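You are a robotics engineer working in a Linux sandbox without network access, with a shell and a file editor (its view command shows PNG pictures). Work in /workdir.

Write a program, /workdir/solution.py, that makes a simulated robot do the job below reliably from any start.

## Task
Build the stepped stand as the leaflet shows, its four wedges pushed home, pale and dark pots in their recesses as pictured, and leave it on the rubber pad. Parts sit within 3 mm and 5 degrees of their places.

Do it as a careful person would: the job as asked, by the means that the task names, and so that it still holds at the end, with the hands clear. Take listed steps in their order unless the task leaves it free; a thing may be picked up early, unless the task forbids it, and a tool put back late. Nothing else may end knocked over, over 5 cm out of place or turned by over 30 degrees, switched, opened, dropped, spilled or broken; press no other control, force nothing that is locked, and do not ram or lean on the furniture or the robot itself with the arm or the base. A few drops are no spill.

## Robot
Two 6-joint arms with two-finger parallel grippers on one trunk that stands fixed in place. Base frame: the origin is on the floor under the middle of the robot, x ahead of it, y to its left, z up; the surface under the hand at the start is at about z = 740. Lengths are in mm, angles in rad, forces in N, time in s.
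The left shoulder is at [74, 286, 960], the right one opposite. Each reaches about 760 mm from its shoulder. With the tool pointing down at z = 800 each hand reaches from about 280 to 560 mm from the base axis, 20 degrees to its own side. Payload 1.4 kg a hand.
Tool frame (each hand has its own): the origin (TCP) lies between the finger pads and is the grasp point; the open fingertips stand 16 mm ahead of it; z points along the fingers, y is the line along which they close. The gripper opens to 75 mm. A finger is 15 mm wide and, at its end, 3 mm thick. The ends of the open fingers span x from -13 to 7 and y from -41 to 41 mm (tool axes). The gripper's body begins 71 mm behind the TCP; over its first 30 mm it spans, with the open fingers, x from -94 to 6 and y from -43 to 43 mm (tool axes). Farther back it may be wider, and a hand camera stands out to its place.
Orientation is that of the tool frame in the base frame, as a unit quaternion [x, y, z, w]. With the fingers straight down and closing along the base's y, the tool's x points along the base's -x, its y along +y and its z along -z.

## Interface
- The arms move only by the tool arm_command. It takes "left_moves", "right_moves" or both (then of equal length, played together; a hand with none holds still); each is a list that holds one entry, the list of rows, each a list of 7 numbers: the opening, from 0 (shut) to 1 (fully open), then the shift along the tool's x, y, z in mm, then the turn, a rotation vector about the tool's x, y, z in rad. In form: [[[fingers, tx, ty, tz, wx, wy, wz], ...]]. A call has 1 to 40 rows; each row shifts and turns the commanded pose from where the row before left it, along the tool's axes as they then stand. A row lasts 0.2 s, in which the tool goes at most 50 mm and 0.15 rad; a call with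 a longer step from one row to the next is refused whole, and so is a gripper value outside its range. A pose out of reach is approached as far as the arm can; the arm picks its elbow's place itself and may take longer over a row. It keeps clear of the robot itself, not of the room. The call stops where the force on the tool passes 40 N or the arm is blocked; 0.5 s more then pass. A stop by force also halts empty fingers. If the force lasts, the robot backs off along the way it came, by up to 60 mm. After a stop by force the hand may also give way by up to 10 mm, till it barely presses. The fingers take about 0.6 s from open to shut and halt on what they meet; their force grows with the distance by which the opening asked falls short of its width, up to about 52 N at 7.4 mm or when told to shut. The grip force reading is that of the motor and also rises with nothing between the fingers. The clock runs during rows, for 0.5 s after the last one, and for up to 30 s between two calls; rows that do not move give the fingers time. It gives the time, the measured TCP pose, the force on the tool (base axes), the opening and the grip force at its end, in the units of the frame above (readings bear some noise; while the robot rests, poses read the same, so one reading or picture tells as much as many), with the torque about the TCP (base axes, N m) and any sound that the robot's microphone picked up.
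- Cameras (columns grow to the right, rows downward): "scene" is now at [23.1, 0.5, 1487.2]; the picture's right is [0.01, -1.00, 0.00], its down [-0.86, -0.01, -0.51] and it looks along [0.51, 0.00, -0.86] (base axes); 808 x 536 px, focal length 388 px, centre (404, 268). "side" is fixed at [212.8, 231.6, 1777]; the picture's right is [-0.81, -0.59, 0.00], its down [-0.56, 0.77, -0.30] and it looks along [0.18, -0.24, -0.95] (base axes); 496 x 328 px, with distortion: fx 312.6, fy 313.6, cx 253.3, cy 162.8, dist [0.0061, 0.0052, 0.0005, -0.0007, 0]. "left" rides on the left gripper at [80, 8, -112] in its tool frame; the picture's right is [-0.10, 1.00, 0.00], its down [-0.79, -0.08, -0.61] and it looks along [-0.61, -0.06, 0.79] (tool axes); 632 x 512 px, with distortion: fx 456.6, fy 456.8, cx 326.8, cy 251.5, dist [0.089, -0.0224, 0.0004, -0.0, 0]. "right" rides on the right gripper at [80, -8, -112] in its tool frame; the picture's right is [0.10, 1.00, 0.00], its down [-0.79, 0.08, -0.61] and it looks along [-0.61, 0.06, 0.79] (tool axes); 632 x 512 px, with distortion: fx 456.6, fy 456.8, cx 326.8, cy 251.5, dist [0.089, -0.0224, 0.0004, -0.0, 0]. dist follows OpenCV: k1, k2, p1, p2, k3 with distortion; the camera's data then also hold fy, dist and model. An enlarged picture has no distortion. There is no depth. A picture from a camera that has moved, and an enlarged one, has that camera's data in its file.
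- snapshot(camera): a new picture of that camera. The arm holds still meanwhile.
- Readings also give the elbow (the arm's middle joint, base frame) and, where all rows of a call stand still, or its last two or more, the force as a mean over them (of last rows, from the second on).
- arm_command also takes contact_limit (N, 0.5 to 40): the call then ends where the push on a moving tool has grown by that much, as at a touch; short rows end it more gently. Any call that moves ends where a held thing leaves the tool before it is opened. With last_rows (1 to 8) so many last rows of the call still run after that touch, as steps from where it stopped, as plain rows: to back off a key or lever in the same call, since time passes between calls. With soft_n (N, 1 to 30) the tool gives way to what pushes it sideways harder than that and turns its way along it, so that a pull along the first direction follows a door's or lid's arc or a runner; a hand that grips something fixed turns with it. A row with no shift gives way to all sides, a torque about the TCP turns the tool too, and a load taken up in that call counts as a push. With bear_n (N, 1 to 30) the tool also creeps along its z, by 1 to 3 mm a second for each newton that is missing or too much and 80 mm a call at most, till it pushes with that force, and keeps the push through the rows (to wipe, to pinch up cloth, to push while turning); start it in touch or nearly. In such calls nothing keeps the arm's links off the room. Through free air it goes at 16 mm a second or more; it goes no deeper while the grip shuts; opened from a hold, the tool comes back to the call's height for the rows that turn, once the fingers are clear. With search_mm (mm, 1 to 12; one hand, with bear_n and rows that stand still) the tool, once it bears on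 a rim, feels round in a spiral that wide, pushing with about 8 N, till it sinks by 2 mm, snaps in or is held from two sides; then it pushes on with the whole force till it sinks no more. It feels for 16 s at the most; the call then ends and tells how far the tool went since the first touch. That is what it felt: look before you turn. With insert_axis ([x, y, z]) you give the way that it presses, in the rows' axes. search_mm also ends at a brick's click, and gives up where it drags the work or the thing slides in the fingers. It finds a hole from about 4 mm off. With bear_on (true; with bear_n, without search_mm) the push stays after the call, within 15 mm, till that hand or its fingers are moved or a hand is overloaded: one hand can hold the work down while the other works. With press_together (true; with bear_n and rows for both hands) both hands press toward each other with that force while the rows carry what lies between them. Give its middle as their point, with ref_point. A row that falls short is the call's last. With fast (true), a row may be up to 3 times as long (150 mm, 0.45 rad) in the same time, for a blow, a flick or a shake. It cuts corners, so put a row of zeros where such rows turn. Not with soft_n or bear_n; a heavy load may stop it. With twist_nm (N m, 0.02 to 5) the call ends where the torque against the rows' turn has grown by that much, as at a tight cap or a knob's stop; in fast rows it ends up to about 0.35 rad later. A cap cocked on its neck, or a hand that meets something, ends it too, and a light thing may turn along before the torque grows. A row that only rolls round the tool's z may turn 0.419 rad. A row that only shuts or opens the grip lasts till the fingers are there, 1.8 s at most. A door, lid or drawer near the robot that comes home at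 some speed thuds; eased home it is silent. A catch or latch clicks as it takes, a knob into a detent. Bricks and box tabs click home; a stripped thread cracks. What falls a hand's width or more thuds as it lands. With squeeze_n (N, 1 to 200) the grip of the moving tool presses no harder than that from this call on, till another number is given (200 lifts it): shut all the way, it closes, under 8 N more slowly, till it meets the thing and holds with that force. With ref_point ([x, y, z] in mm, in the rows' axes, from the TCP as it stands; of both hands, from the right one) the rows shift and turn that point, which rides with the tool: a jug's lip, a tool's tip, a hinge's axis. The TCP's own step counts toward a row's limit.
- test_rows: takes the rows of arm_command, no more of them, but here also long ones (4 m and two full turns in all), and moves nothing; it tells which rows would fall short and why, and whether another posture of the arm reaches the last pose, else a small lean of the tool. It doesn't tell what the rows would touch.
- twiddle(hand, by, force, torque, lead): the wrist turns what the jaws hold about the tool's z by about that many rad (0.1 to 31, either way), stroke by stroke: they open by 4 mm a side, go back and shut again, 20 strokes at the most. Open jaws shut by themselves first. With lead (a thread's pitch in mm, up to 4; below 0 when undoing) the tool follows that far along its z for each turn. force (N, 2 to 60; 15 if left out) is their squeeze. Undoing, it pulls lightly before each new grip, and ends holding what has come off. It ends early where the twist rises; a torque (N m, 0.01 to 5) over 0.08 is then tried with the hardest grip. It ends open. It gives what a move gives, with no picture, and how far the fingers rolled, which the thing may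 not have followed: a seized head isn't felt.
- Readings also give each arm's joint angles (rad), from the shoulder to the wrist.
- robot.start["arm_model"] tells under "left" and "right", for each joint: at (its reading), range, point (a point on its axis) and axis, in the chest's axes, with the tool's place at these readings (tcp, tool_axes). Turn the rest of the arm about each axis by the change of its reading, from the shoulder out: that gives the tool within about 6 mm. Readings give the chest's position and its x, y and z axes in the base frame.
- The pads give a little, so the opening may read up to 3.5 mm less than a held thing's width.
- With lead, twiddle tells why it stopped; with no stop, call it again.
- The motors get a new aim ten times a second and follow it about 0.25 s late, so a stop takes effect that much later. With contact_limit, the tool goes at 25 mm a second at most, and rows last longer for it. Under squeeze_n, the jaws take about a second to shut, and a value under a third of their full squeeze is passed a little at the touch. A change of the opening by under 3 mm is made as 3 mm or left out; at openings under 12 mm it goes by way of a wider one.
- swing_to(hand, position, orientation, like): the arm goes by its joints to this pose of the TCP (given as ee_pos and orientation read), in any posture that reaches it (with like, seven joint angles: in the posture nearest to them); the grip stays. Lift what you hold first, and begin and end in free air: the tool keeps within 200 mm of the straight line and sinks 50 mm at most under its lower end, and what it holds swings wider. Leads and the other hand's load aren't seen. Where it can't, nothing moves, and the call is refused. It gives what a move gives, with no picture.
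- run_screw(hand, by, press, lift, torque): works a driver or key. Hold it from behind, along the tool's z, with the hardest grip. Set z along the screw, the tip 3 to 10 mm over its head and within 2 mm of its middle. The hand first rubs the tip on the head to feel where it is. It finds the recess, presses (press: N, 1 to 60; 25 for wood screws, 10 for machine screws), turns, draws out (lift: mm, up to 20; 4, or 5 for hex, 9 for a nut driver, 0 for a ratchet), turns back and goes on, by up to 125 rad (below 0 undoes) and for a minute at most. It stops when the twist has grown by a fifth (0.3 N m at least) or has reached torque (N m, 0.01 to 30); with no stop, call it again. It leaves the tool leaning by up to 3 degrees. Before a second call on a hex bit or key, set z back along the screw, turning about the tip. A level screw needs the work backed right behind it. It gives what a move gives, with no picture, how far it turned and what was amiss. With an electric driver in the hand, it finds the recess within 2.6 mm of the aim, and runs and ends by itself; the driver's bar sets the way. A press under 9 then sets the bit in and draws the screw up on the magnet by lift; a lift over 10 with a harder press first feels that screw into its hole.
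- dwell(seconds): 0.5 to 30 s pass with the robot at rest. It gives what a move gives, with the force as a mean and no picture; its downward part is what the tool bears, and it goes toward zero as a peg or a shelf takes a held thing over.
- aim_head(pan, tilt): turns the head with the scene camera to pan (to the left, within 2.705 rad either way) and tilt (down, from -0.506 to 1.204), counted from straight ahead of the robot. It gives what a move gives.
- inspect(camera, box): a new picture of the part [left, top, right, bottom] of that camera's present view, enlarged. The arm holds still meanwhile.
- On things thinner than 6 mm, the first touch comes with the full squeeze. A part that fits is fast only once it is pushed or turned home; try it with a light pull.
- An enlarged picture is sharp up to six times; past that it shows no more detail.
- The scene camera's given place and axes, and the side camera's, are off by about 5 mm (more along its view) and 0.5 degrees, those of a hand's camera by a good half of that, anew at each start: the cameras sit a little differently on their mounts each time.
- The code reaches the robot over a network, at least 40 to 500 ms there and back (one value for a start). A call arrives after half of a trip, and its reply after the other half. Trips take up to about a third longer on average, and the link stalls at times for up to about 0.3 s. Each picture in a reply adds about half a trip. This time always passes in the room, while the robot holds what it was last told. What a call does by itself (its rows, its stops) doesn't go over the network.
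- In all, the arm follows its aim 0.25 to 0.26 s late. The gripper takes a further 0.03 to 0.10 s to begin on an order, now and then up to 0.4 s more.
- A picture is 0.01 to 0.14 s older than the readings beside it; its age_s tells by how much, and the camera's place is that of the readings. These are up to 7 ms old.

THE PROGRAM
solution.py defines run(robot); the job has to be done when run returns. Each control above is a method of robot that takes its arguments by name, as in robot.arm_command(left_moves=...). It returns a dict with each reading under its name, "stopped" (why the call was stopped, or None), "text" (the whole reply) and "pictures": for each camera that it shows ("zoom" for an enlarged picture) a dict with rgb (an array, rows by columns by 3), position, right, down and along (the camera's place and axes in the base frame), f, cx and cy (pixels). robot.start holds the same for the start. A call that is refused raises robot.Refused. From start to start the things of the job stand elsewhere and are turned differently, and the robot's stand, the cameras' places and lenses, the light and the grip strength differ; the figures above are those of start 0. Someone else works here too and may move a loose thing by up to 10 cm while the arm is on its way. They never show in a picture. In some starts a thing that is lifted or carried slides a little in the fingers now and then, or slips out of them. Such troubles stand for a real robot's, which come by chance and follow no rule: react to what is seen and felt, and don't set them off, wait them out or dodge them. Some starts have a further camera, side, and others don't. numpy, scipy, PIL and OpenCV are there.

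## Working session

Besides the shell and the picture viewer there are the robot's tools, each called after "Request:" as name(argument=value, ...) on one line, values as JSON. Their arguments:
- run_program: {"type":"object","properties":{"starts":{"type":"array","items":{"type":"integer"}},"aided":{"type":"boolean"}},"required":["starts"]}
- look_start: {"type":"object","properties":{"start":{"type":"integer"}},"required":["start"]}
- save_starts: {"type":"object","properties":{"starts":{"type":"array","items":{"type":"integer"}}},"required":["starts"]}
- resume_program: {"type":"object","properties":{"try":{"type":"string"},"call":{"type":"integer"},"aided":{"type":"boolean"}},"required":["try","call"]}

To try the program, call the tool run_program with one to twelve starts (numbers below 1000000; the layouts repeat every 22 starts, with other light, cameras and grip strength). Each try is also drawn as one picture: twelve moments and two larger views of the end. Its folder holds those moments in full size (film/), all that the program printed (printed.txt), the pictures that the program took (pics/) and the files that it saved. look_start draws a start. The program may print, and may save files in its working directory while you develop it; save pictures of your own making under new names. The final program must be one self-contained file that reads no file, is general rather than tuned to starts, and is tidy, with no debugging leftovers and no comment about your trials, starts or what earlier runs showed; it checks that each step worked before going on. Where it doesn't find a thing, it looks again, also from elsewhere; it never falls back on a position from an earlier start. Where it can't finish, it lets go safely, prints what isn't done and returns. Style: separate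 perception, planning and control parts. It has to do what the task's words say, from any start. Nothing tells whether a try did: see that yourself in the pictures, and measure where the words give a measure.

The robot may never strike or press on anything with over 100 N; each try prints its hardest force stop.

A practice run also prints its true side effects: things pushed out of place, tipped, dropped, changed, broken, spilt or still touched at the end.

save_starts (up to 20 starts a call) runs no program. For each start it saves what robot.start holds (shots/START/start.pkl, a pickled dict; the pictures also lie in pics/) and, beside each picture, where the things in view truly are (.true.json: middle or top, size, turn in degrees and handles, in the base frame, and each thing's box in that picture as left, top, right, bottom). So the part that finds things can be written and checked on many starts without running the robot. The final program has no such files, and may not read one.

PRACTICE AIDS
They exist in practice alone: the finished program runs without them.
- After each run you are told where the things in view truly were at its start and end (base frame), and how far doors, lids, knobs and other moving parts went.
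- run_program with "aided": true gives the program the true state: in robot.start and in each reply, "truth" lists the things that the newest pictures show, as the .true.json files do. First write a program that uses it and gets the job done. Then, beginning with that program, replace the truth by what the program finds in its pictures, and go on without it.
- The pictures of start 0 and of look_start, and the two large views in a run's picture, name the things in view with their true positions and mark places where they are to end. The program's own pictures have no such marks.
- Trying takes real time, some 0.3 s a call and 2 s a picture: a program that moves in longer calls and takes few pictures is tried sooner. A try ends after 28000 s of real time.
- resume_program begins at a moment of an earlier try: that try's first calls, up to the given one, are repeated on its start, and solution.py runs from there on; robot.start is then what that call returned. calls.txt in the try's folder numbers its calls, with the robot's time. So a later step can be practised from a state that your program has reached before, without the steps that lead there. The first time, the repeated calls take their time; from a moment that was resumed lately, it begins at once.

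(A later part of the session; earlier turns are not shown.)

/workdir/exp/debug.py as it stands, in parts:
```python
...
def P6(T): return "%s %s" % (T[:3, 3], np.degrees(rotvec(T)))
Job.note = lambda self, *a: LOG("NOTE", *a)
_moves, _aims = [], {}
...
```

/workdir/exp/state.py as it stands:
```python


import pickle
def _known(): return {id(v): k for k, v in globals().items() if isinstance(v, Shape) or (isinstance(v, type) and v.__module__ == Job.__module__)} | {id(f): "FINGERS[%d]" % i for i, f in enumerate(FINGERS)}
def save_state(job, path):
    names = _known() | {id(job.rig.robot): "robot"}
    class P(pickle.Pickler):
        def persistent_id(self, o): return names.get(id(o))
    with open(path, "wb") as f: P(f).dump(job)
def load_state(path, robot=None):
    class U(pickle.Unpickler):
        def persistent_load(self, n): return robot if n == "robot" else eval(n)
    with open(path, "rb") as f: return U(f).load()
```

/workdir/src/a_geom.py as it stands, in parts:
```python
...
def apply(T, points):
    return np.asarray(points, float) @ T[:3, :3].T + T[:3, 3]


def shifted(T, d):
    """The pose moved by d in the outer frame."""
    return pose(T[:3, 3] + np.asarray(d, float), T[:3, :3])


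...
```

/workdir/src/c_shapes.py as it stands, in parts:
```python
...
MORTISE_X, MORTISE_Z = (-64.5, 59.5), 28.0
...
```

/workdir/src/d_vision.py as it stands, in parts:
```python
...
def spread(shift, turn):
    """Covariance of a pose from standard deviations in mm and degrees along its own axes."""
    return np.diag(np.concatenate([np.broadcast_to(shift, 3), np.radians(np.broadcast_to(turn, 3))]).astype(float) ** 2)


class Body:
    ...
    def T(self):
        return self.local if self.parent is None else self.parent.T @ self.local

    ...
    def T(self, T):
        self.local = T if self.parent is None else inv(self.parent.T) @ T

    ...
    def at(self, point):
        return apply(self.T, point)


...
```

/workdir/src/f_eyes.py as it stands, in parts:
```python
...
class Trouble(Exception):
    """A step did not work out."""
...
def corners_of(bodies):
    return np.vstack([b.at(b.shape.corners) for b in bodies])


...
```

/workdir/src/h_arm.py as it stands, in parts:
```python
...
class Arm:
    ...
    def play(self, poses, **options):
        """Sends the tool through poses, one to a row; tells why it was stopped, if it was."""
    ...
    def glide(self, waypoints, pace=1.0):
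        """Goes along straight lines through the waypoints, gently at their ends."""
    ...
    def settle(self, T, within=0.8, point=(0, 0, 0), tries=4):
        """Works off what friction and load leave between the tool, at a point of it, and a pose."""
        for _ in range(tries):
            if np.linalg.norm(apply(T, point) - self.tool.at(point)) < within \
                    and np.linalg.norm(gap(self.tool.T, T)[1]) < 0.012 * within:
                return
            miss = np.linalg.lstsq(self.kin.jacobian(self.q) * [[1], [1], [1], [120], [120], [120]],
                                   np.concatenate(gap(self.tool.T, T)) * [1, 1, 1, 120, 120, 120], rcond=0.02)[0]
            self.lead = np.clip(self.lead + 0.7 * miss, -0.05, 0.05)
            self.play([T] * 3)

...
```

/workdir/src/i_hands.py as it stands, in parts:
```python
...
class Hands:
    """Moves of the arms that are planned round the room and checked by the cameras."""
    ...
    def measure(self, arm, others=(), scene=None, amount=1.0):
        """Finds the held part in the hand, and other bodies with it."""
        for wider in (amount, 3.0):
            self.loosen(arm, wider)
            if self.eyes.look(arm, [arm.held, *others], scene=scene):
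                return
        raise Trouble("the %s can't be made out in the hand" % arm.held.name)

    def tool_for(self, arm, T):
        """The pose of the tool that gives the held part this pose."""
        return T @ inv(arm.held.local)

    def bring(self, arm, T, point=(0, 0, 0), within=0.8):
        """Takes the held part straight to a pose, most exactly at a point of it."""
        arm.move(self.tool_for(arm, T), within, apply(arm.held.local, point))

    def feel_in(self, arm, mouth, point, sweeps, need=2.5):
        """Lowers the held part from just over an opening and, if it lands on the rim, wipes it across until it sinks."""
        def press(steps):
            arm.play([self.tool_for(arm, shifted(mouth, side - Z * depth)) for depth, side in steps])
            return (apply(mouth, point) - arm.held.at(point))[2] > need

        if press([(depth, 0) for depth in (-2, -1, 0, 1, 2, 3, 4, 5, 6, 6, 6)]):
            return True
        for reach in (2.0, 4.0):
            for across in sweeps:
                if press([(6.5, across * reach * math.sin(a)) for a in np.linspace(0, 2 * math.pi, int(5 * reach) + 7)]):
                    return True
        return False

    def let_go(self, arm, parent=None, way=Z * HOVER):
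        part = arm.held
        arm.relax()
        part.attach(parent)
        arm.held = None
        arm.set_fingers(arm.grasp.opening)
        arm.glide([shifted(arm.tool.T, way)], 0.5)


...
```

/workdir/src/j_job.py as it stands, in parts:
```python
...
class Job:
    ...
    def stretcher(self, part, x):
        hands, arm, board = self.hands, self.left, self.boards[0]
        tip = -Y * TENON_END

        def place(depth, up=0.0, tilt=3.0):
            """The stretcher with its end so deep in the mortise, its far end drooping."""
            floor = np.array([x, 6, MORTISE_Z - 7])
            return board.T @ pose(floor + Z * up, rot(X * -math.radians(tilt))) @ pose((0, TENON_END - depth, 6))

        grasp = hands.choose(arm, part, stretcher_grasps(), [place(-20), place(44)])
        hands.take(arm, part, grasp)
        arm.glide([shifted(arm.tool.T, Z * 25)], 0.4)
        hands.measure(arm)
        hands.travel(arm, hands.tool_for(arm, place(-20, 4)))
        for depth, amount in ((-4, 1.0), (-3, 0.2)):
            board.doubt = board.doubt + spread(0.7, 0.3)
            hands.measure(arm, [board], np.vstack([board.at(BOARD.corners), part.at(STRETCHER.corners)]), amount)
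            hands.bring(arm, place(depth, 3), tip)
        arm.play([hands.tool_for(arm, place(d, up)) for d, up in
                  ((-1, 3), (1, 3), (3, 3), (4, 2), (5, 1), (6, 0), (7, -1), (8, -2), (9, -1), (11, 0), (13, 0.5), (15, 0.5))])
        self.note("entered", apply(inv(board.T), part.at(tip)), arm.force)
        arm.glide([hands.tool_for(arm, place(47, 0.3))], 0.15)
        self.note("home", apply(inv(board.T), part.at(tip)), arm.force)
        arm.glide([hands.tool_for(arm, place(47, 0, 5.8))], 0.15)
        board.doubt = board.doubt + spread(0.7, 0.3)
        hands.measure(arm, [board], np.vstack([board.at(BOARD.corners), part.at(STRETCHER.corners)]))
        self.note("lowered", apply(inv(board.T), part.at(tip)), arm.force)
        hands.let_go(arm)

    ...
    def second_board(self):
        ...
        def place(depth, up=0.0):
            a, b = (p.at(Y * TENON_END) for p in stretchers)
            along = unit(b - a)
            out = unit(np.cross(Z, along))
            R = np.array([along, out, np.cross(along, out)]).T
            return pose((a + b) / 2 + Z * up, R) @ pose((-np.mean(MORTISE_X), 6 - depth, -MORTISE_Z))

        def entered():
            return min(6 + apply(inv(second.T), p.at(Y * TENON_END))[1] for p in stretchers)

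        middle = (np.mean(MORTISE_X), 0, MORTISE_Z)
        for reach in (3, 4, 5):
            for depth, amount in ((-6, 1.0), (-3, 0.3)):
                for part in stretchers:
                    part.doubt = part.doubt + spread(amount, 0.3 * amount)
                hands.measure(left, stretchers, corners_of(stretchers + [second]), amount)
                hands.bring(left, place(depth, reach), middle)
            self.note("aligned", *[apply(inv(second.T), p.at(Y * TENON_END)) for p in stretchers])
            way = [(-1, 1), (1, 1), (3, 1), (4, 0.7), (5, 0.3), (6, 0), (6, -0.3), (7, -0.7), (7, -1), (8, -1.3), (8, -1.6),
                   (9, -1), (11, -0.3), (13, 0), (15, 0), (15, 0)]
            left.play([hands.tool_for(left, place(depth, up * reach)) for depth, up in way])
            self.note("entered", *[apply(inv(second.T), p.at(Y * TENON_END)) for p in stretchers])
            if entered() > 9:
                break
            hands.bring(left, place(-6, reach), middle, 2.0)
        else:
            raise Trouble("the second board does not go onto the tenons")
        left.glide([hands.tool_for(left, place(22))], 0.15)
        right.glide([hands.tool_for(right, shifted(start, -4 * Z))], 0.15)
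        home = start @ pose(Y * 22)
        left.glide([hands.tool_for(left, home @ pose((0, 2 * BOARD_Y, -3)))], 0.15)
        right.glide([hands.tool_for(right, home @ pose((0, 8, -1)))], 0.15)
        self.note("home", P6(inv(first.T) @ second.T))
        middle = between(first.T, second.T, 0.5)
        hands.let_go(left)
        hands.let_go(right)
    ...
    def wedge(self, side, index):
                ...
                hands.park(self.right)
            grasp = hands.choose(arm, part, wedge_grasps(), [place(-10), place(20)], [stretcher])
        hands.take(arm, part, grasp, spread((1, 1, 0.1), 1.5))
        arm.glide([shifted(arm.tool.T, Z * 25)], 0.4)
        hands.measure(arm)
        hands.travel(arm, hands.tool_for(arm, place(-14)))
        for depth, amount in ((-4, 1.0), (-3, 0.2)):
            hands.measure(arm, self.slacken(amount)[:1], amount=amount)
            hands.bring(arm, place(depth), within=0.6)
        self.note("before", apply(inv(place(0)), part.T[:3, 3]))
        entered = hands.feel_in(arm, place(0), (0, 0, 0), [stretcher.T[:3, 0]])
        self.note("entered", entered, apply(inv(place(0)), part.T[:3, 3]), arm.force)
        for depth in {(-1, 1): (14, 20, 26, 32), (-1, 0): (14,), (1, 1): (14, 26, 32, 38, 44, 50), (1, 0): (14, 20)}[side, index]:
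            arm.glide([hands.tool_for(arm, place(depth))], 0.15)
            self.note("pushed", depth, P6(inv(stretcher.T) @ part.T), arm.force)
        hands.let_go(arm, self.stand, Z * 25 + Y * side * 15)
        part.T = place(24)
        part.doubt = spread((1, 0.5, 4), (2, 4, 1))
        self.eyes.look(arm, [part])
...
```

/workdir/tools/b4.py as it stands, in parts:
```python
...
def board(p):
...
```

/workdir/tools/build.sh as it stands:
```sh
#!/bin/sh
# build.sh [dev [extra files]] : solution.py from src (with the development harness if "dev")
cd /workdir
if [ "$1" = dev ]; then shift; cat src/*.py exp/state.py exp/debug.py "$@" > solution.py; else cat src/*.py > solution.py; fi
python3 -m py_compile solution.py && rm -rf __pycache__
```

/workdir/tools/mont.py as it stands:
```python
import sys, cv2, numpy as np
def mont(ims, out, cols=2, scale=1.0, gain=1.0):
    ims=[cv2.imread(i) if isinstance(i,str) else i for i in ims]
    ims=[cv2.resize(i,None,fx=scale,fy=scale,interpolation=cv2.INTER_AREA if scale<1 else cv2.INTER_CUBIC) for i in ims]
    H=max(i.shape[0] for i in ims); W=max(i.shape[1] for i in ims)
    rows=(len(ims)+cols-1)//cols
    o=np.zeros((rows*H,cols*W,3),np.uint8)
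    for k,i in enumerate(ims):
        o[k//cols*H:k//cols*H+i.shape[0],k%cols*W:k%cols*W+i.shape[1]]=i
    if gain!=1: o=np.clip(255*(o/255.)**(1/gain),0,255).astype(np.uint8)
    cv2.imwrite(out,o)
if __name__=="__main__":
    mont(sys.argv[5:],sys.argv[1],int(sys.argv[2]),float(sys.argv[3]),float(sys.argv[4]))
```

```bash
cd /workdir; sed -n '/> first_board/,$p' runs/020_start6/log.txt | grep -v END | grep -E "NOTE|fit|STATE|chose" | cut -c1-230 | head -70
```

```text
[37 64s] STATE first_board 37
[37 64s]   chose (array([28.,  0., 88.]), 'lean 35', 'merit -0.8') 0.0s
[39 67s]   fit 32 0.2s 654/0.78 | hand 0/0.00 d[-0.7  0.5  0.2] [-0.2  0.1  0. ]; board 106/0.74 d[ 0.5  0.2 -0. ] [ 0.2  0.  -0.1]
[43 71s]   fit 33 0.2s 625/0.77 | hand 0/0.00 d[-0.5 -0.6  0. ] [-0.  -0.   0.1]; board 133/0.75 d[-0.4 -0.1 -0. ] [0.1 0.  0.2]
[53 84s]   fit 34 0.2s 675/0.78 | hand 102/0.75 d[0.4 0.4 0.1] [-0.1  0.1  0.1]; board 102/0.75 d[-1.  -0.4  0.4] [-0.   0.3  0.1]
[56 87s]   fit 35 0.4s 629/0.81 809/0.88 | hand 241/0.80 d[0.4 0.4 0.3] [ 0.   0.1 -0.1]; board 241/0.80 d[ 0.5 -0.1 -0.1] [-0.1 -0.1 -0.1]
[62 96s] STATE stretcher 62
[62 96s]   chose (array([ 0. ,  0. , -4.5]), 'lean 30', 'merit -0.0') 0.0s
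[64 103s]   fit 36 0.2s 771/0.80 | hand 0/0.00 d[-0.1 -0.  -0.8] [ 0.4 -0.2 -0.4]; stretcher 140/0.83 d[-0.1 -0.6  0. ] [-0.   0.   0.1]
[67 106s]   fit 37 0.2s 688/0.83 | hand 0/0.00 d[ 1.  -0.1 -0.1] [-0.  -0.2  0.1]; stretcher 156/0.88 d[0.1 0.1 0. ] [-0.   0.  -0.1]
[73 114s]   fit 38 0.2s 637/0.81 | hand 144/0.90 d[ 0.4 -0.1 -0.4] [ 0.1 -0.1 -0.1]; stretcher 144/0.90 d[ 0.1  1.7 -0. ] [-0.  -0.3 -0.1]
[76 118s]   fit 39 0.4s 418/0.80 916/0.85 | hand 376/0.90 d[ 1.   1.5 -0.4] [-0.1  0.3 -0. ]; stretcher 376/0.90 d[-0.  -0.3 -0.2] [-0.1  0.1  0.1]; board 219/0.74 d[-0.7  0.1  0.8] [-0.2  0.3  0.2]
[83 126s]   fit 40 0.4s 388/0.80 896/0.84 | hand 339/0.89 d[0.2 0.2 0.5] [ 0.  -0.   0.1]; stretcher 339/0.89 d[ 0.   0.  -0.1] [0.1 0.2 0. ]; board 220/0.75 d[-0.1  0.1  0.2] [-0.1 -0.   0.1]
[89 136s] NOTE entered [63.   4.6 26.3] [-1.8  5.3  2.5]
[90 140s] NOTE home [63.3 -0.5 15.6] [-1.6  7.4  1. ]
[93 144s]   fit 41 0.4s 385/0.76 773/0.85 | hand 330/0.85 d[ 3.6  3.  -1.9] [-0.2  0.3 -0.4]; stretcher 330/0.85 d[-0.1 -0.5 -0.5] [-6.  -0.6  0.4]; board 197/0.80 d[ 0.1 -2.4  0.3] [-0.3  0.7 -1.2]
[93 144s] NOTE lowered [65.5  5.2 27.2] [-2.3  8.6  8.3]
[96 149s] STATE stretcher 96
[96 149s]   chose (array([ 0. ,  0. , -4.5]), 'lean 35', 'merit -9.8') 0.1s
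[98 153s]   fit 42 0.1s 432/0.86 | hand 0/0.00 d[-0.2 -1.7  1.2] [ 0.4 -0.2 -0.1]; stretcher 141/0.92 d[-0.5  1.1  0. ] [-0.   0.   0.1]
[104 160s]   fit 43 0.1s 480/0.85 | hand 0/0.00 d[ 0.9 -0.4 -0.4] [ 0.2 -0.1 -0. ]; stretcher 157/0.93 d[0.3 0.1 0. ] [-0.  0. -0.]
[112 170s]   fit 44 0.1s 423/0.82 | hand 172/0.87 d[ 0.2 -0.1 -0.5] [0.  0.1 0.1]; stretcher 172/0.87 d[-0.1  0.3  0.6] [-0.1  1.8 -0.1]
[115 176s]   fit 45 0.4s 412/0.80 818/0.82 | hand 376/0.87 d[-0.7 -0.5 -0.1] [-0.3 -0.2  0.3]; stretcher 376/0.87 d[ 0.  -1.3 -0.3] [0.1 0.6 0. ]; board 176/0.82 d[-0.8  0.1  0.3] [-0.1  0.2 -0. ]
[122 183s]   fit 46 0.4s 367/0.82 831/0.82 | hand 370/0.87 d[ 0.4 -0.2 -0.1] [-0.1 -0.2 -0. ]; stretcher 370/0.87 d[-0. -0. -0.] [ 0.1 -0.  -0. ]; board 164/0.79 d[-0.3 -0.2 -0.1] [ 0.1  0.1 -0.1]
[127 192s] NOTE entered [-63.8   2.7  24.8] [-1.   5.9  6.3]
[128 196s] NOTE home [-63.9 -35.4  26.9] [0.  1.4 0.7]
[131 198s]   fit 47 0.4s 286/0.79 765/0.75 | hand 236/0.84 d[ 1.5  1.5 -1. ] [-0.1 -0.1 -0.2]; stretcher 236/0.84 d[0.1 1.5 0.6] [ 2.  -0.8  0.1]; board 173/0.71 d[ 0.6 -0.9 -0.9] [-0.  -0.1  0.2]
[131 198s] NOTE lowered [-64.5 -32.7  31.1] [-0.4  2.2  5. ]
[134 204s] STATE second_board 134
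[138 213s]   chose (array([28.,  0., 88.]), 'lean 35', 'merit -0.8') 0.0s
[140 216s]   fit 48 0.2s 643/0.64 | hand 0/0.00 d[-0.4  0.3 -0.1] [-0.   0.   0.2]; board 106/0.86 d[ 0.3  0.3 -0. ] [ 0.1  0.  -0.1]
[143 219s]   fit 49 0.3s 694/0.67 | hand 0/0.00 d[-0.6  0.4  0.2] [-0.1  0.   0.2]; board 128/0.77 d[ 0.2 -0.  -0. ] [0.1 0.1 0. ]
[152 231s]   fit 50 0.3s 768/0.67 | hand 106/0.77 d[0.2 0.6 0. ] [-0.1  0.1  0. ]; board 106/0.77 d[-0.7  0.6  0.6] [ 0.5  0.3 -0. ]
[155 240s]   fit 51 0.3s 579/0.71 815/0.86 | hand 254/0.83 d[2.8 0.5 1.4] [ 0.2  0.1 -0.5]; board 254/0.83 d[-0.5 -0.6  0.2] [-0.4  0.1  0.1]
[164 255s]   chose (array([28.,  0., 88.]), 'lean 35', 'merit -0.8') 0.0s
[166 259s]   fit 52 0.2s 808/0.75 | hand 0/0.00 d[-1.1 -0.3 -0.1] [-0.1  0.2 -0. ]; board 181/0.76 d[-0.2  1.8  0. ] [ 2.5 -0.   0.1]
[170 263s]   fit 53 0.2s 826/0.68 | hand 0/0.00 d[-0.1 -0.   0.1] [0.1 0.  0.1]; board 143/0.64 d[-0.1  0.4 -0.3] [0.1 0.1 0.1]
[178 274s]   chose (array([28.,  0., 88.]), 'lean 40', 'merit -1.5') 0.0s
[180 277s]   fit 54 0.2s 409/0.70 | hand 0/0.00 d[-2.3 -0.4 -1.2] [0.1 0.  0.1]; board 125/0.70 d[ 0.2 -1.8 -0. ] [-0.1  0.   0.1]
[183 281s]   fit 55 0.2s 455/0.63 | hand 0/0.00 d[-0.3 -0.4 -0.6] [-0.   0.1 -0. ]; board 103/0.71 d[-0.1  0.5  0.1] [-0.1 -0.1 -0.3]
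[194 294s]   fit 56 0.1s 468/0.58 | stretcher 251/0.96 d[-0.3 -2.  -0.9] [-0.3 -0.6 -0.3]; stretcher 217/0.15 d[-0.5 -1.3 -0.5] [-0.8  0.1  1.3]
[197 297s]   fit 57 0.4s 711/0.71 783/0.53 | hand 254/0.80 d[-0.5 -0.2 -0.2] [ 0.1 -0.1  0. ]; board 254/0.80 d[-2.6 -0.4  0.1] [-0.2  1.  -0.1]; stretcher 262/0.82 d[ 0.2 -0.4  2.9] [ 2.8 -0.5 -0.5]; stretcher 351/0.09 d[ 0.9 -1.
[199 297s]   fit 58 0.4s 706/0.68 773/0.61 | hand 239/0.70 d[-0.4 -0.1 -0.2] [ 0.1 -0.1  0. ]; board 239/0.70 d[-4.1 -0.1  3. ] [-0.2  1.2 -0.3]; stretcher 260/0.95 d[ 0.1 -3.6  2.9] [ 3.3 -0.4 -0.4]; stretcher 351/0.17 d[-1.9 -1.
```

```bash
cd /workdir && awk -F'[][ ]' '$2>=74 && $2<=93 || $2>=113 && $2<=129' runs/020_start6/log.txt | grep -v fit | cut -c1-130;  python3 tools/mont.py pics/a.png 2 0.8 1.2 runs/020_start6/f040_0.jpg runs/020_start6/f040_1.jpg runs/020_start6/f046_0.jpg runs/020_start6/f046_1.jpg
```

```text
[74 118s]   l 14 at [413.3  67.3 774.9] miss [ 2.4 -1.2  4.3] F [-0.2 -0.3 -0.7] o 31.10
[77 121s]   l 4 at [412.6  51.7 776.8] miss [ 2.3 -0.7  2.4] F [-0.3 -0.3  0.2] o 31.10
[78 122s]   l 3 at [413.7  51.4 777.9] miss [ 1.1 -0.4  1.2] F [-0.1  1.2 -1.1] o 31.10
[79 123s]   l 3 at [415.5  50.5 778.8] miss [-0.7  0.4  0.4] F [-0.2 -0.4 -0.3] o 31.10
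[80 124s]   l 3 at [415.2  51.5 780.1] miss [-0.3 -0.6 -0.9] F [ 0.4  0.1 -0.1] o 31.10
[81 126s]   l 3 at [414.   50.4 780. ] miss [ 0.8  0.6 -0.9] F [-0.6  0.3 -0.8] o 31.10
[84 128s]   l 3 at [414.1  50.2 779.1] miss [ 0.6 -0.1  0.3] F [ 1.6  0.4 -0.7] o 31.10
[85 129s]   l 3 at [413.8  50.5 779.1] miss [ 0.9 -0.3  0.3] F [-0.2  0.1 -0.9] o 31.10
[86 130s]   l 3 at [413.6  49.5 779.2] miss [1.1 0.7 0.3] F [ 0.1 -0.4 -1.1] o 31.10
[87 132s]   l 3 at [415.1  51.  779.3] miss [-0.4 -0.8  0.2] F [ 0.2  0.7 -0.7] o 31.10
[88 133s]   l 3 at [415.5  49.8 781.6] miss [-0.8  0.4 -2.2] F [-0.8 -0.4 -0.5] o 31.10
[89 136s]   l 12 at [416.   44.9 779.4] miss [ -0.7 -12.8  -1.4] F [-1.8  5.3  2.5] o 31.10
[89 136s] NOTE entered [63.   4.6 26.3] [-1.8  5.3  2.5]
[90 140s]   l 15 at [415.6  27.  775.7] miss [  0.2 -27.    3.7] F [-1.6  7.4  1. ] o 31.10
[90 140s] NOTE home [63.3 -0.5 15.6] [-1.6  7.4  1. ]
[91 144s]   l 17 at [414.9  25.2 773.1] miss [  5.8 -36.3  -0.5] F [-2.3  8.6  8.3] o 31.10
[93 144s] NOTE lowered [65.5  5.2 27.2] [-2.3  8.6  8.3]
[93 144s] > let_go left
[113 176s]   l 23 at [301.1  59.6 772.6] miss [ 0.5 -1.7  2.6] F [ 0.8  0.3 -0.6] o 31.10
[116 178s]   l 4 at [298.3  45.1 774.7] miss [ 1.9 -1.7  1.4] F [-0.4  0.9 -0.3] o 31.10
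[117 180s]   l 3 at [300.5  42.5 776.3] miss [-0.3  0.9 -0.1] F [-0.8 -0.2 -0.4] o 31.10
[118 181s]   l 3 at [300.3  43.6 775.5] miss [-0.1 -0.2  0.6] F [ 0.   0.6 -0.2] o 31.10
[119 182s]   l 3 at [299.9  43.9 775.4] miss [ 0.3 -0.4  0.7] F [-0.4  0.6 -1.2] o 31.10
[120 183s]   l 3 at [300.2  43.3 776.1] miss [-0.1  0.2  0.1] F [-0.6  0.  -0.7] o 31.10
[123 186s]   l 3 at [300.1  43.6 775.9] miss [ 0.1 -1.2  0.6] F [ 0.2  0.5 -0.9] o 31.10
[124 187s]   l 3 at [300.   42.2 777.3] miss [ 0.2  0.3 -0.8] F [-0.1  1.2  0.1] o 31.10
[125 188s]   l 3 at [300.4  41.4 777.1] miss [-0.2  1.  -0.6] F [ 0.5  0.3 -0.7] o 31.10
[126 189s]   l 3 at [300.   42.3 776.6] miss [ 0.3  0.1 -0.1] F [-0.3 -0.1 -0.1] o 31.10
[127 192s]   l 12 at [299.1  35.2 774.7] miss [  0.5 -10.7   0.9] F [-1.   5.9  6.3] o 31.10
[127 192s] NOTE entered [-63.8   2.7  24.8] [-1.   5.9  6.3]
[128 196s]   l 14 at [297.8  -4.9 777.4] miss [ 0.4 -2.9  0.8] F [0.  1.4 0.7] o 30.70
[128 196s] NOTE home [-63.9 -35.4  26.9] [0.  1.4 0.7]
[129 198s]   l 9 at [296.   -5.8 776.1] miss [ 1.4 -3.6 -3.3] F [-0.4  2.2  5. ] o 30.70
```

View /workdir/pics/a.png

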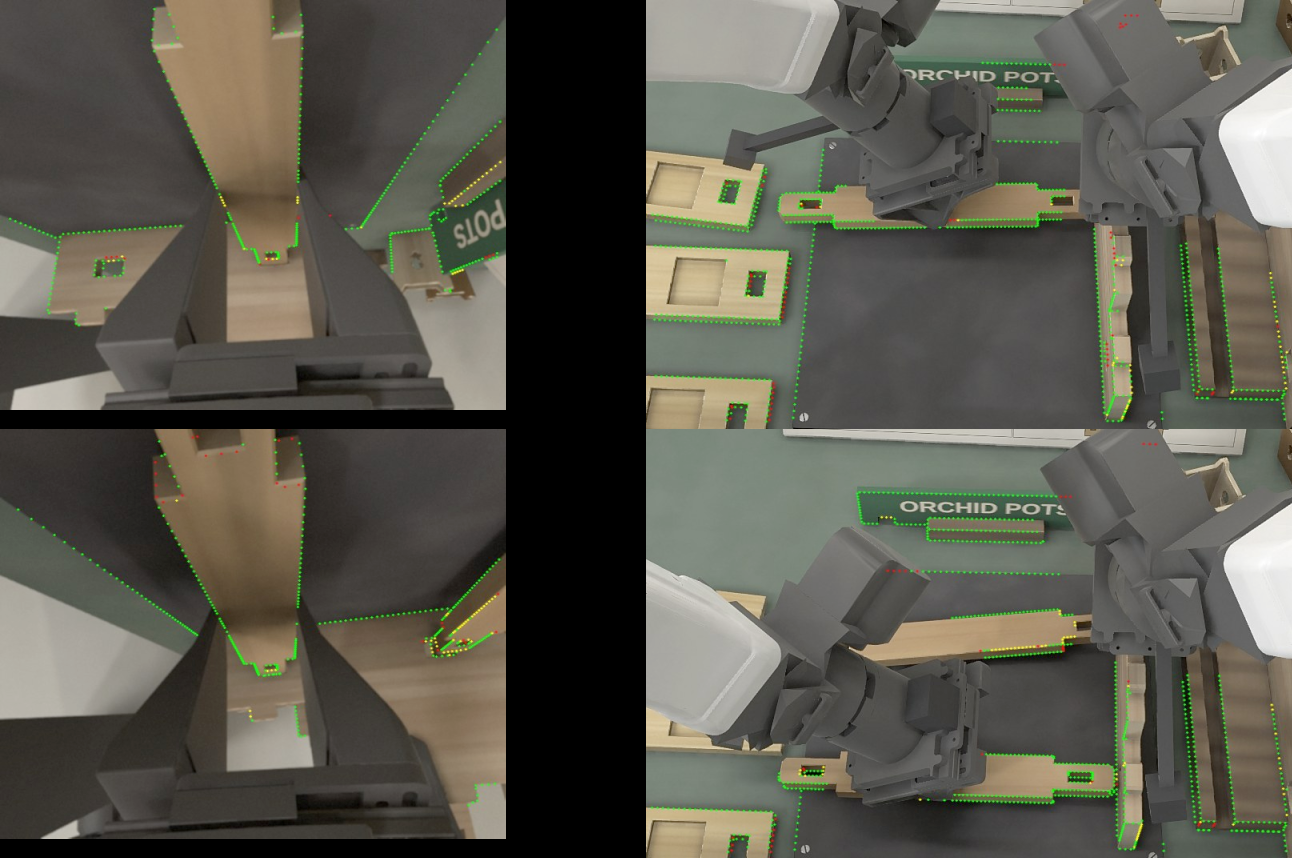

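```bash
cd /workdir && python3 - <<'E'
s=open('src/i_hands.py').read()
a=s.index("    def feel_in("); b=s.index("    def let_go(")
s=s[:a]+'''    def feel_in(self, arm, mouth, way, across, point=(0, 0, 0), need=3.5):
        """Pecks at an opening with the held part, a little to either side each time that it lands on the rim."""
        stroke = ((-3, 0), (-3, 0), (-1.5, 0), (0, 0), (1.5, 0), (3, 0), (4, 1), (5, 2), (5.5, 0), (6, -2), (7, -1), (7, 0))
        for offset in (0, 1.3, -1.3, 0, 2.6, -2.6):
            arm.play([self.tool_for(arm, shifted(mouth, depth * way + (offset + side) * across)) for depth, side in stroke])
            self.note("peck", offset, arm.held.at(point) - apply(mouth, point), arm.force)
            if (arm.held.at(point) - apply(mouth, point)) @ way > need:
                return True
        self.bring(arm, shifted(mouth, -6 * way), point, 2.5)
        return False

    def note(self, *values):
        pass

'''+s[b:]
open('src/i_hands.py','w').write(s)
s=open('src/h_arm.py').read()
s=s.replace("self.lead + 0.7 * miss","self.lead + 0.6 * miss").replace("tries=4","tries=3")
open('src/h_arm.py','w').write(s)
s=open('exp/debug.py').read()
s=s.replace("Job.note = lambda","Job.note = Hands.note = lambda")
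open('exp/debug.py','w').write(s)

s=open('src/j_job.py').read()
a=s.index("        for depth, amount in ((-4, 1.0), (-3, 0.2)):"); b=s.index("        arm.glide([hands.tool_for(arm, place(47, 0.3))]")
s=s[:a]+'''        for _ in range(3):
            for depth, amount in ((-5, 1.0), (-3, 0.2)):
                board.doubt = board.doubt + spread(0.7, 0.3)
                hands.measure(arm, [board], corners_of([board, part]), amount)
                hands.bring(arm, place(depth, 1.2), tip, 1.3)
            if hands.feel_in(arm, place(0, 1.2), -board.T[:3, 1], Z, tip, 4.0):
                break
        else:
            raise Trouble("a stretcher does not go into its mortise")
'''+s[b:]
a=s.index("        def entered():"); b=s.index("        else:\n            raise Trouble(\"the second board does")
s=s[:a]+'''        middle = (np.mean(MORTISE_X), 0, MORTISE_Z)
        for _ in range(3):
            for depth, amount in ((-6, 1.0), (-3, 0.3)):
                for part in stretchers:
                    part.doubt = part.doubt + spread(amount, 0.3 * amount)
                hands.measure(left, stretchers, corners_of(stretchers + [second]), amount)
                hands.bring(left, place(depth), middle, 1.3)
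            if hands.feel_in(left, place(0), -place(0)[:3, 1], Z, middle, 4.0):
                break
'''+s[b:]
s=s.replace("""        entered = hands.feel_in(arm, place(0), (0, 0, 0), [stretcher.T[:3, 0]])""","""        entered = hands.feel_in(arm, place(0), -Z, stretcher.T[:3, 0])""")
s=s.replace("hands.bring(arm, place(depth), within=0.6)","hands.bring(arm, place(depth), within=1.0)")
open('src/j_job.py','w').write(s)
E
tools/build.sh dev
```

```text
(no output)
```

Request:
run_program(starts=[6])

```text
start 6: the program ran to its end; ended at 473 s after 290 calls; force stops 0; side effects: none; picture: runs/021_start6/film.png
truly, at the start (base frame, mm): rubber pad top [365.0, 0.0, 744.0], turned -90.0 degrees; stepped side board middle [349.0, -179.0, 847.0], turned 0.0 degrees; stepped side board middle [349.0, -231.0, 847.0], turned 0.0 degrees; tenoned stretcher middle [522.0, 248.0, 746.0], turned -87.0 degrees; tenoned stretcher middle [577.0, 299.0, 746.0], turned -91.0 degrees; wedge middle [520.0, -259.0, 765.0], turned 0.0 degrees; wedge middle [520.0, -293.0, 765.0], turned 0.0 degrees; wedge middle [520.0, -327.0, 765.0], turned 0.0 degrees; wedge middle [520.0, -361.0, 765.0], turned 0.0 degrees; step shelf middle [246.0, 261.0, 745.0], turned -91.0 degrees; pale little pot middle [549.0, -188.0, 768.0], turned -72.0 degrees; dark little pot middle [262.0, -300.0, 768.0], turned 67.0 degrees; step shelf middle [353.0, 260.0, 745.0], turned -91.0 degrees; dark little pot middle [613.0, -289.0, 768.0], turned 17.0 degrees; pale little pot middle [358.0, -325.0, 768.0], turned -67.0 degrees; step shelf middle [442.0, 291.0, 745.0], turned -96.0 degrees
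truly, at the end (base frame, mm): rubber pad top [365.0, 0.0, 744.0], turned -90.0 degrees; stepped side board middle [355.0, -94.0, 846.0], turned 2.0 degrees; stepped side board middle [356.0, 91.0, 846.0], turned -1.0 degrees; tenoned stretcher middle [415.0, -6.0, 772.0], turned -90.0 degrees; tenoned stretcher middle [291.0, -8.0, 772.0], turned -90.0 degrees; wedge middle [415.0, -107.0, 788.0], turned 90.0 degrees; wedge middle [291.0, -111.0, 788.0], turned 90.0 degrees; wedge middle [369.0, -8.0, 764.0], turned 1.0 degrees; wedge middle [520.0, -361.0, 765.0], turned 0.0 degrees; step shelf middle [246.0, 261.0, 745.0], turned -91.0 degrees; pale little pot middle [472.0, -177.0, 768.0], turned -78.0 degrees; dark little pot middle [262.0, -300.0, 768.0], turned 67.0 degrees; step shelf middle [353.0, 260.0, 745.0], turned -91.0 degrees; dark little pot middle [613.0, -289.0, 768.0], turned 17.0 degrees; pale little pot middle [358.0, -325.0, 768.0], turned -67.0 degrees; step shelf middle [442.0, 291.0, 745.0], turned -96.0 degrees
<run_path>.Missing: the wedge is not where it was
```

```bash
cd /workdir; sed -n '/> first_board/,$p' runs/021_start6/log.txt | grep -v END | grep -E "NOTE|STATE" | cut -c1-150 | head -70; tail -32 runs/021_start6/log.txt | grep -v END | cut -c1-200
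```

```text
[37 63s] STATE first_board 37
[55 86s] STATE stretcher 55
[77 119s] NOTE peck 0 [-0.7 -8.1  0.1] [-0.2  0.1 -1.2]
[78 123s] NOTE home [ 58.9 -38.7  30.3] [-1.6  2.   1. ]
[81 125s] NOTE lowered [ 59.7 -37.5  31.5] [-0.4  0.5  1.4]
[84 130s] STATE stretcher 84
[109 166s] NOTE peck 0 [ 0.6 -8.  -0.4] [-1.2  1.3 -0.2]
[110 170s] NOTE home [-64.4 -38.8  29.2] [-0.1  2.   1.3]
[113 172s] NOTE lowered [-64.4 -37.7  31.5] [0.5 0.5 2.8]
[116 177s] STATE second_board 116
[163 250s] NOTE tilt [2.7 0.  0.5] [358.6 -92.9 744.4] [292.  115.5 761.1] [416.1 116.8 762.9] [-5.8 -1.3  0.2] [-5.4 -0.9  0.3]
[166 253s] NOTE tilt [ 6.4 -0.   0.7] [358.9 -93.3 744.5] [291.9 113.6 774.1] [415.9 115.  776.1] [-5.7 -1.2  0.1] [-5.4 -0.9  0.2]
[177 266s] NOTE peck 0 [-1.7 -0.8 -2.1] [ 0.   2.3 -1.3]
[178 270s] NOTE peck 1.30 [-1.9 -0.9 -1.1] [-0.1  1.7 -1.9]
[179 272s] NOTE peck -1.30 [-1.7 -0.7 -2.1] [ 0.3  1.4 -1.1]
[180 276s] NOTE peck 0 [-2.7 -0.7 -2.1] [ 0.1  1.1 -1.7]
[181 279s] NOTE peck 2.60 [-0.9 -5.7  2.1] [-1.1 -0.5 -1.2]
[185 289s] NOTE home [  1.1 186.   17.8] [ 4.7 -0.7 -0.4]
[194 305s] NOTE stand [356.8   2.1 744. ] [-0. -0.  0.] (np.int64(1180), 0.5071343030576888)
[194 305s] NOTE board [ -0.3 -85.9  -0. ] [-0.2 -0.   0.5] (np.int64(354), 0.16225252124548023)
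[194 305s] NOTE board [-0.5 85.4 -0. ] [ 0.2 -0.  -0.3] (np.int64(343), 0.41689323538172235)
[194 305s] NOTE stretcher [-64.4   0.1  27. ] [-0.  -1.3 -0. ] (np.int64(253), 0.7858347177832771)
[194 305s] NOTE stretcher [60.2 -0.6 27. ] [-0.  -1.5 -0.1] (np.int64(230), 0.7812859193959849)
[194 305s] STATE wedges 194
[197 305s] STATE wedge 197
[197 305s] NOTE wedge [ 522.7 -250.8  745. ] [-0.7 -0.1 -0.1]
[220 340s] NOTE before [ 0.4 -1.2  3.1]
[221 343s] NOTE peck 0 [2.2 1.8 1.8] [-2.2 -1.2  4.1]
[222 346s] NOTE peck 1.30 [1.  1.2 1.3] [ 0.  -1.4  3.6]
[223 349s] NOTE peck -1.30 [-1.4  0.9 -0.6] [-1.3 -1.5  3.6]
[224 352s] NOTE peck 0 [-2.8  0.1 -0.9] [-2.  -1.2  4.3]
[225 356s] NOTE peck 2.60 [-2.9 -0.1 -0.9] [-2.7 -3.1  5.3]
[226 359s] NOTE peck -2.60 [-5.5 -0.3 -1.9] [-2.5 -2.2  2.9]
[229 363s] NOTE entered False [-0.6  0.5  4.7] [-0.3  0.  -2.5]
[230 365s] NOTE pushed 14 [  2.1 -95.1   3.8] [ 7.1 -7.1 89.5] [-1.7 -2.6  4.8]
[231 367s] NOTE pushed 20 [  1.6 -94.7   2.8] [ 7.3 -7.2 89.2] [-1.9 -3.3  6.8]
[232 370s] NOTE pushed 26 [  1.6 -94.5   1. ] [ 7.9 -7.5 89.1] [-3.3 -4.8  9.7]
[233 372s] NOTE pushed 32 [  2.1 -93.   -3.9] [ 8.3 -7.6 88.9] [-3.7 -5.9  8.4]
[237 376s] NOTE left [  0.  -96.3 -17.4] [ 7.2 -5.  92.7]
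[237 376s] STATE wedge 237
[237 376s] NOTE wedge [ 522.7 -284.7  745. ] [-0.5 -0.1 -0.2]
[256 409s] NOTE before [0.6 0.1 3.6]
[257 412s] NOTE peck 0 [ 0.4  2.  -2.9] [-1.6 -2.4  3.2]
[258 415s] NOTE peck 1.30 [-1.9 -0.5 -3.8] [-2.9 -1.7  2.1]
[258 415s] NOTE entered True [-1.   2.  -3.7] [-2.9 -1.7  2.1]
[259 417s] NOTE pushed 14 [ -1.3 -99.4  -4.1] [ 6.9 -5.8 89.2] [-0.9 -2.7  6. ]
[263 420s] NOTE left [ -0.6 -97.4 -12.9] [ 8.2 -6.8 92.7]
[263 420s] STATE wedge 263
[263 420s] NOTE wedge [ 522.8 -318.7  745. ] [-0.7 -0.  -0.3]
[283 457s] NOTE stood True [ 2.8 -0.4  0. ] [-0.   0.   0.4]
  File "solution.py", line 1505, in wedges
    self.wedge(side, index)
  File "solution.py", line 1526, in wedge
    hands.take(arm, part, grasp, spread((1, 1, 0.1), 1.5))
  File "solution.py", line 1229, in take
    raise Missing(part)
<run_path>.Missing: the wedge is not where it was
[290 473s] cpu 41
```

```bash
cd /workdir && awk -F'[][ ]' '$2>=166 && $2<=194 || $2>=283' runs/021_start6/log.txt | grep -v END | cut -c1-210 | head -75; python3 tools/mont.py pics/a.png 2 0.8 1.2 $(ls runs/021_start6/f*_0.jpg | tail -2) $(grep -B3 "NOTE before" runs/021_start6/log.txt | grep -o "fit [0-9]*" | awk '{printf "runs/021_start6/f%03d_0.jpg ",$2}')
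```

```text
[166 253s]   fit 58 0.3s 699/0.81 705/0.84 | hand 251/0.76 d[ 0.8 -0.2  0.1] [ 0.1  0.  -0.1]; board 251/0.76 d[ 0. -0. -0.] [-0.   0.1  0.1]; stretcher 276/0.93 d[ 0.2 -2.4  5. ] [ 3.6 -0.1  0. ]; stretcher 34
[166 253s] NOTE tilt [ 6.4 -0.   0.7] [358.9 -93.3 744.5] [291.9 113.6 774.1] [415.9 115.  776.1] [-5.7 -1.2  0.1] [-5.4 -0.9  0.2]
[168 253s]   fit 59 0.4s 426/0.73 1052/0.85 | hand 240/0.72 d[ 1.6 -0.4 -1.3] [-0.1 -0.2  0.1]; board 240/0.72 d[-1.1 -0.3  0.5] [-0.3 -0.7 -0.1]; stretcher 266/0.95 d[-0.3 -0.1  0.8] [0.2 0.1 0.1]; stretcher 3
[169 256s]   l 4 at [374.1 130.8 849. ] miss [ 1.5 -4.6  2.1] F [-1.4  0.9 -0.2] o 11.50
[170 257s]   l 3 at [372.4 125.8 849.1] miss [3.2 0.4 2. ] F [-0.5  0.3 -0.1] o 11.50
[171 259s]   l 3 at [372.5 125.8 848.6] miss [3.1 0.3 2.5] F [-0.4  0.7 -0.9] o 11.50
[172 260s]   l 3 at [375.4 126.5 850.5] miss [ 0.2 -0.3  0.6] F [-0.6  0.3 -1.5] o 11.50
[174 260s]   fit 60 0.4s 417/0.74 1025/0.86 | hand 239/0.72 d[ 0.7 -0.1 -0.6] [ 0.  -0.   0.1]; board 239/0.72 d[-0.2  0.  -0.1] [0.  0.2 0. ]; stretcher 262/0.95 d[-0.  -0.   0.1] [0.1 0.1 0. ]; stretcher 293/
[175 262s]   l 3 at [375.  125.7 849.5] miss [ 0.7 -2.6  1.8] F [-0.8 -0.1 -1.7] o 11.50
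[176 263s]   l 3 at [375.2 122.6 850.3] miss [0.6 0.5 1. ] F [-0.8  0.7 -1.6] o 11.50
[177 266s]   l 12 at [374.8 117.8 849. ] miss [ 1.1 -4.7  2.3] F [ 0.   2.3 -1.3] o 11.50
[177 266s] NOTE peck 0 [-1.7 -0.8 -2.1] [ 0.   2.3 -1.3]
[178 270s]   l 12 at [374.4 117.6 850.1] miss [ 1.5 -4.5  2.6] F [-0.1  1.7 -1.9] o 11.50
[178 270s] NOTE peck 1.30 [-1.9 -0.9 -1.1] [-0.1  1.7 -1.9]
[179 272s]   l 12 at [374.4 117.9 849.1] miss [ 1.5 -4.8  0.9] F [ 0.3  1.4 -1.1] o 11.50
[179 272s] NOTE peck -1.30 [-1.7 -0.7 -2.1] [ 0.3  1.4 -1.1]
[180 276s]   l 12 at [373.7 117.7 849.1] miss [ 2.2 -4.6  2.2] F [ 0.1  1.1 -1.7] o 11.50
[180 276s] NOTE peck 0 [-2.7 -0.7 -2.1] [ 0.1  1.1 -1.7]
[181 279s]   l 12 at [375.1 114.1 853.3] miss [ 0.8 -1.   0.6] F [-1.1 -0.5 -1.2] o 11.50
[181 279s] NOTE peck 2.60 [-0.9 -5.7  2.1] [-1.1 -0.5 -1.2]
[182 281s]   l 7 at [375.8  99.6 852.2] miss [ 0.2 -1.5 -0.9] F [-0.3  2.   0. ] o 11.50
[183 284s]   r 13 at [379.5 -92.4 849.5] miss [-0.9  1.7 -1.9] F [-0.5 -0.7  2. ] o 11.50
[184 286s]   l 6 at [378.   99.4 847.9] miss [ 0.6  3.6 -5.3] F [-2.7 -0.2  2.3] o 11.50
[185 289s]   r 11 at [377.7 -78.3 849.3] miss [ 0.8 17.6  0.9] F [ 0.4 -3.5  2.1] o 11.50
[185 289s] NOTE home [  1.1 186.   17.8] [ 4.7 -0.7 -0.4]
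[185 289s] > let_go left
[186 290s]   l 2 at [378.1  99.2 848.4] miss [-0.1  0.2 -0.5] F [-0.1 -0.8 -0.7] o 11.50
[187 291s]   l 1 at [378.5  99.4 848.7] miss [-0.5 -0.  -0.9] F [-0.7  0.2 -1. ] o 29.60
[188 293s]   l 7 at [379.3  99.  894.7] miss [-0.7  0.4 -1. ] F [-0.1  0.2 -1.1] o 29.60
[188 293s] > let_go right
[189 294s]   r 2 at [377.9 -78.6 849.6] miss [-0.3  0.5 -0.2] F [ 0.3  0.2 -0.5] o 11.50
[190 295s]   r 1 at [377.6 -78.2 849.6] miss [-0.   0.2 -0.2] F [-1.3  0.2  0.2] o 29.60
[191 297s]   r 7 at [377.1 -78.4 892.8] miss [0.5 0.2 1.8] F [ 0.  -0.4  0.6] o 29.60
[191 297s] > route 
[191 297s]   route [[300.0, 400.0, 1000.0]] 0.0s
[192 301s]   l 16 at [ 299.9  400.5 1000.8] miss [ 0.1 -0.5 -0.8] F [-0.5 -0.5 -0.2] o 29.60
[192 301s] > route 
[192 301s]   route [[290.0, -342.0, 1015.0]] 0.0s
[193 305s]   r 15 at [ 290.4 -342.5 1013.8] miss [-0.4  0.7  1.2] F [-0.6  0.9 -1.1] o 29.60
[193 305s] > watch 
[193 305s] > slacken 
[194 305s]   fit 61 0.2s 1180/0.51 | stand 1180/0.51 d[-0.7 -3.7  0. ] [-0.  -0.   0.1]; board 354/0.16 d[-0.3  0.1 -0. ] [-0.2 -0.   0.5]; board 343/0.42 d[-0.5 -0.6 -0. ] [ 0.2 -0.  -0.3]; stretcher 253/0.79 
[194 305s] NOTE stand [356.8   2.1 744. ] [-0. -0.  0.] (np.int64(1180), 0.5071343030576888)
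[194 305s] NOTE board [ -0.3 -85.9  -0. ] [-0.2 -0.   0.5] (np.int64(354), 0.16225252124548023)
[194 305s] NOTE board [-0.5 85.4 -0. ] [ 0.2 -0.  -0.3] (np.int64(343), 0.41689323538172235)
[194 305s] NOTE stretcher [-64.4   0.1  27. ] [-0.  -1.3 -0. ] (np.int64(253), 0.7858347177832771)
[194 305s] NOTE stretcher [60.2 -0.6 27. ] [-0.  -1.5 -0.1] (np.int64(230), 0.7812859193959849)
[194 305s] > wedges
[194 305s] STATE wedges 194
[283 457s]   fit 80 0.2s 510/0.68 | hand 0/0.00 d[ 0.7 -0.6  0.1] [ 0.1 -0.1  0.1]; wedge 63/0.77 d[ 1.4 -0.3  0. ] [-0.   0.   0.4]
[283 457s] NOTE stood True [ 2.8 -0.4  0. ] [-0.   0.   0.4]
[283 457s] > route 
[283 457s]   route [[303.0, -155.0, 953.0], [290.0, -342.0, 1015.0]] 0.5s
[284 463s]   r 20 at [ 290.2 -341.7 1014. ] miss [-0.2 -0.2  1. ] F [-0.4  0.4 -0.6] o 18.90
[284 463s] > choose left wedge   
[284 463s]   chose (array([-1.,  0., 29.]), 'lean 54', 'merit -2.4') 0.0s
[284 463s] > take left wedge  
[284 463s] > route 
[284 463s]   route [[315.0, 188.0, 1012.0], [359.0, 0.0, 831.0]] 0.3s
[285 468s]   l 22 at [359.7   1.  835.3] miss [-0.4 -0.7 -3.8] F [-0.5  0.1  1.3] o 18.50
[286 468s]   fit 81 0.2s 466/0.53 | hand 0/0.00 d[1.3 1.  0.4] [ 0.4 -0.3  0.2]; wedge 46/0.62 d[-0.7 -0.  -0. ] [-0.3 -0.4 -1.6]
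[287 470s]   l 6 at [356.1   1.3 804.7] miss [ 2.3 -0.5 -2.3] F [0.1 0.8 0.2] o 18.50
[288 472s]   l 3 at [356.5   0.7 802.8] miss [ 1.9  0.  -0.5] F [-0.7  0.2  0. ] o 18.50
[289 473s]   l 3 at [359.3   1.9 802.3] miss [-0.9 -1.1  0.1] F [-0.9  0.3  0.4] o 18.50
[290 473s]   fit 82 0.2s 502/0.66 | hand 0/0.00 d[ 0.7 -0.3  0.7] [ 0.2 -0.6  0.2]; wedge 21/0.86 d[-0.2  0.1 -0.2] [-0.1 -0.2 -0.1]
[290 473s] Traceback (most recent call last):
<run_path>.Missing: the wedge is not where it was
[290 473s] cpu 41
```

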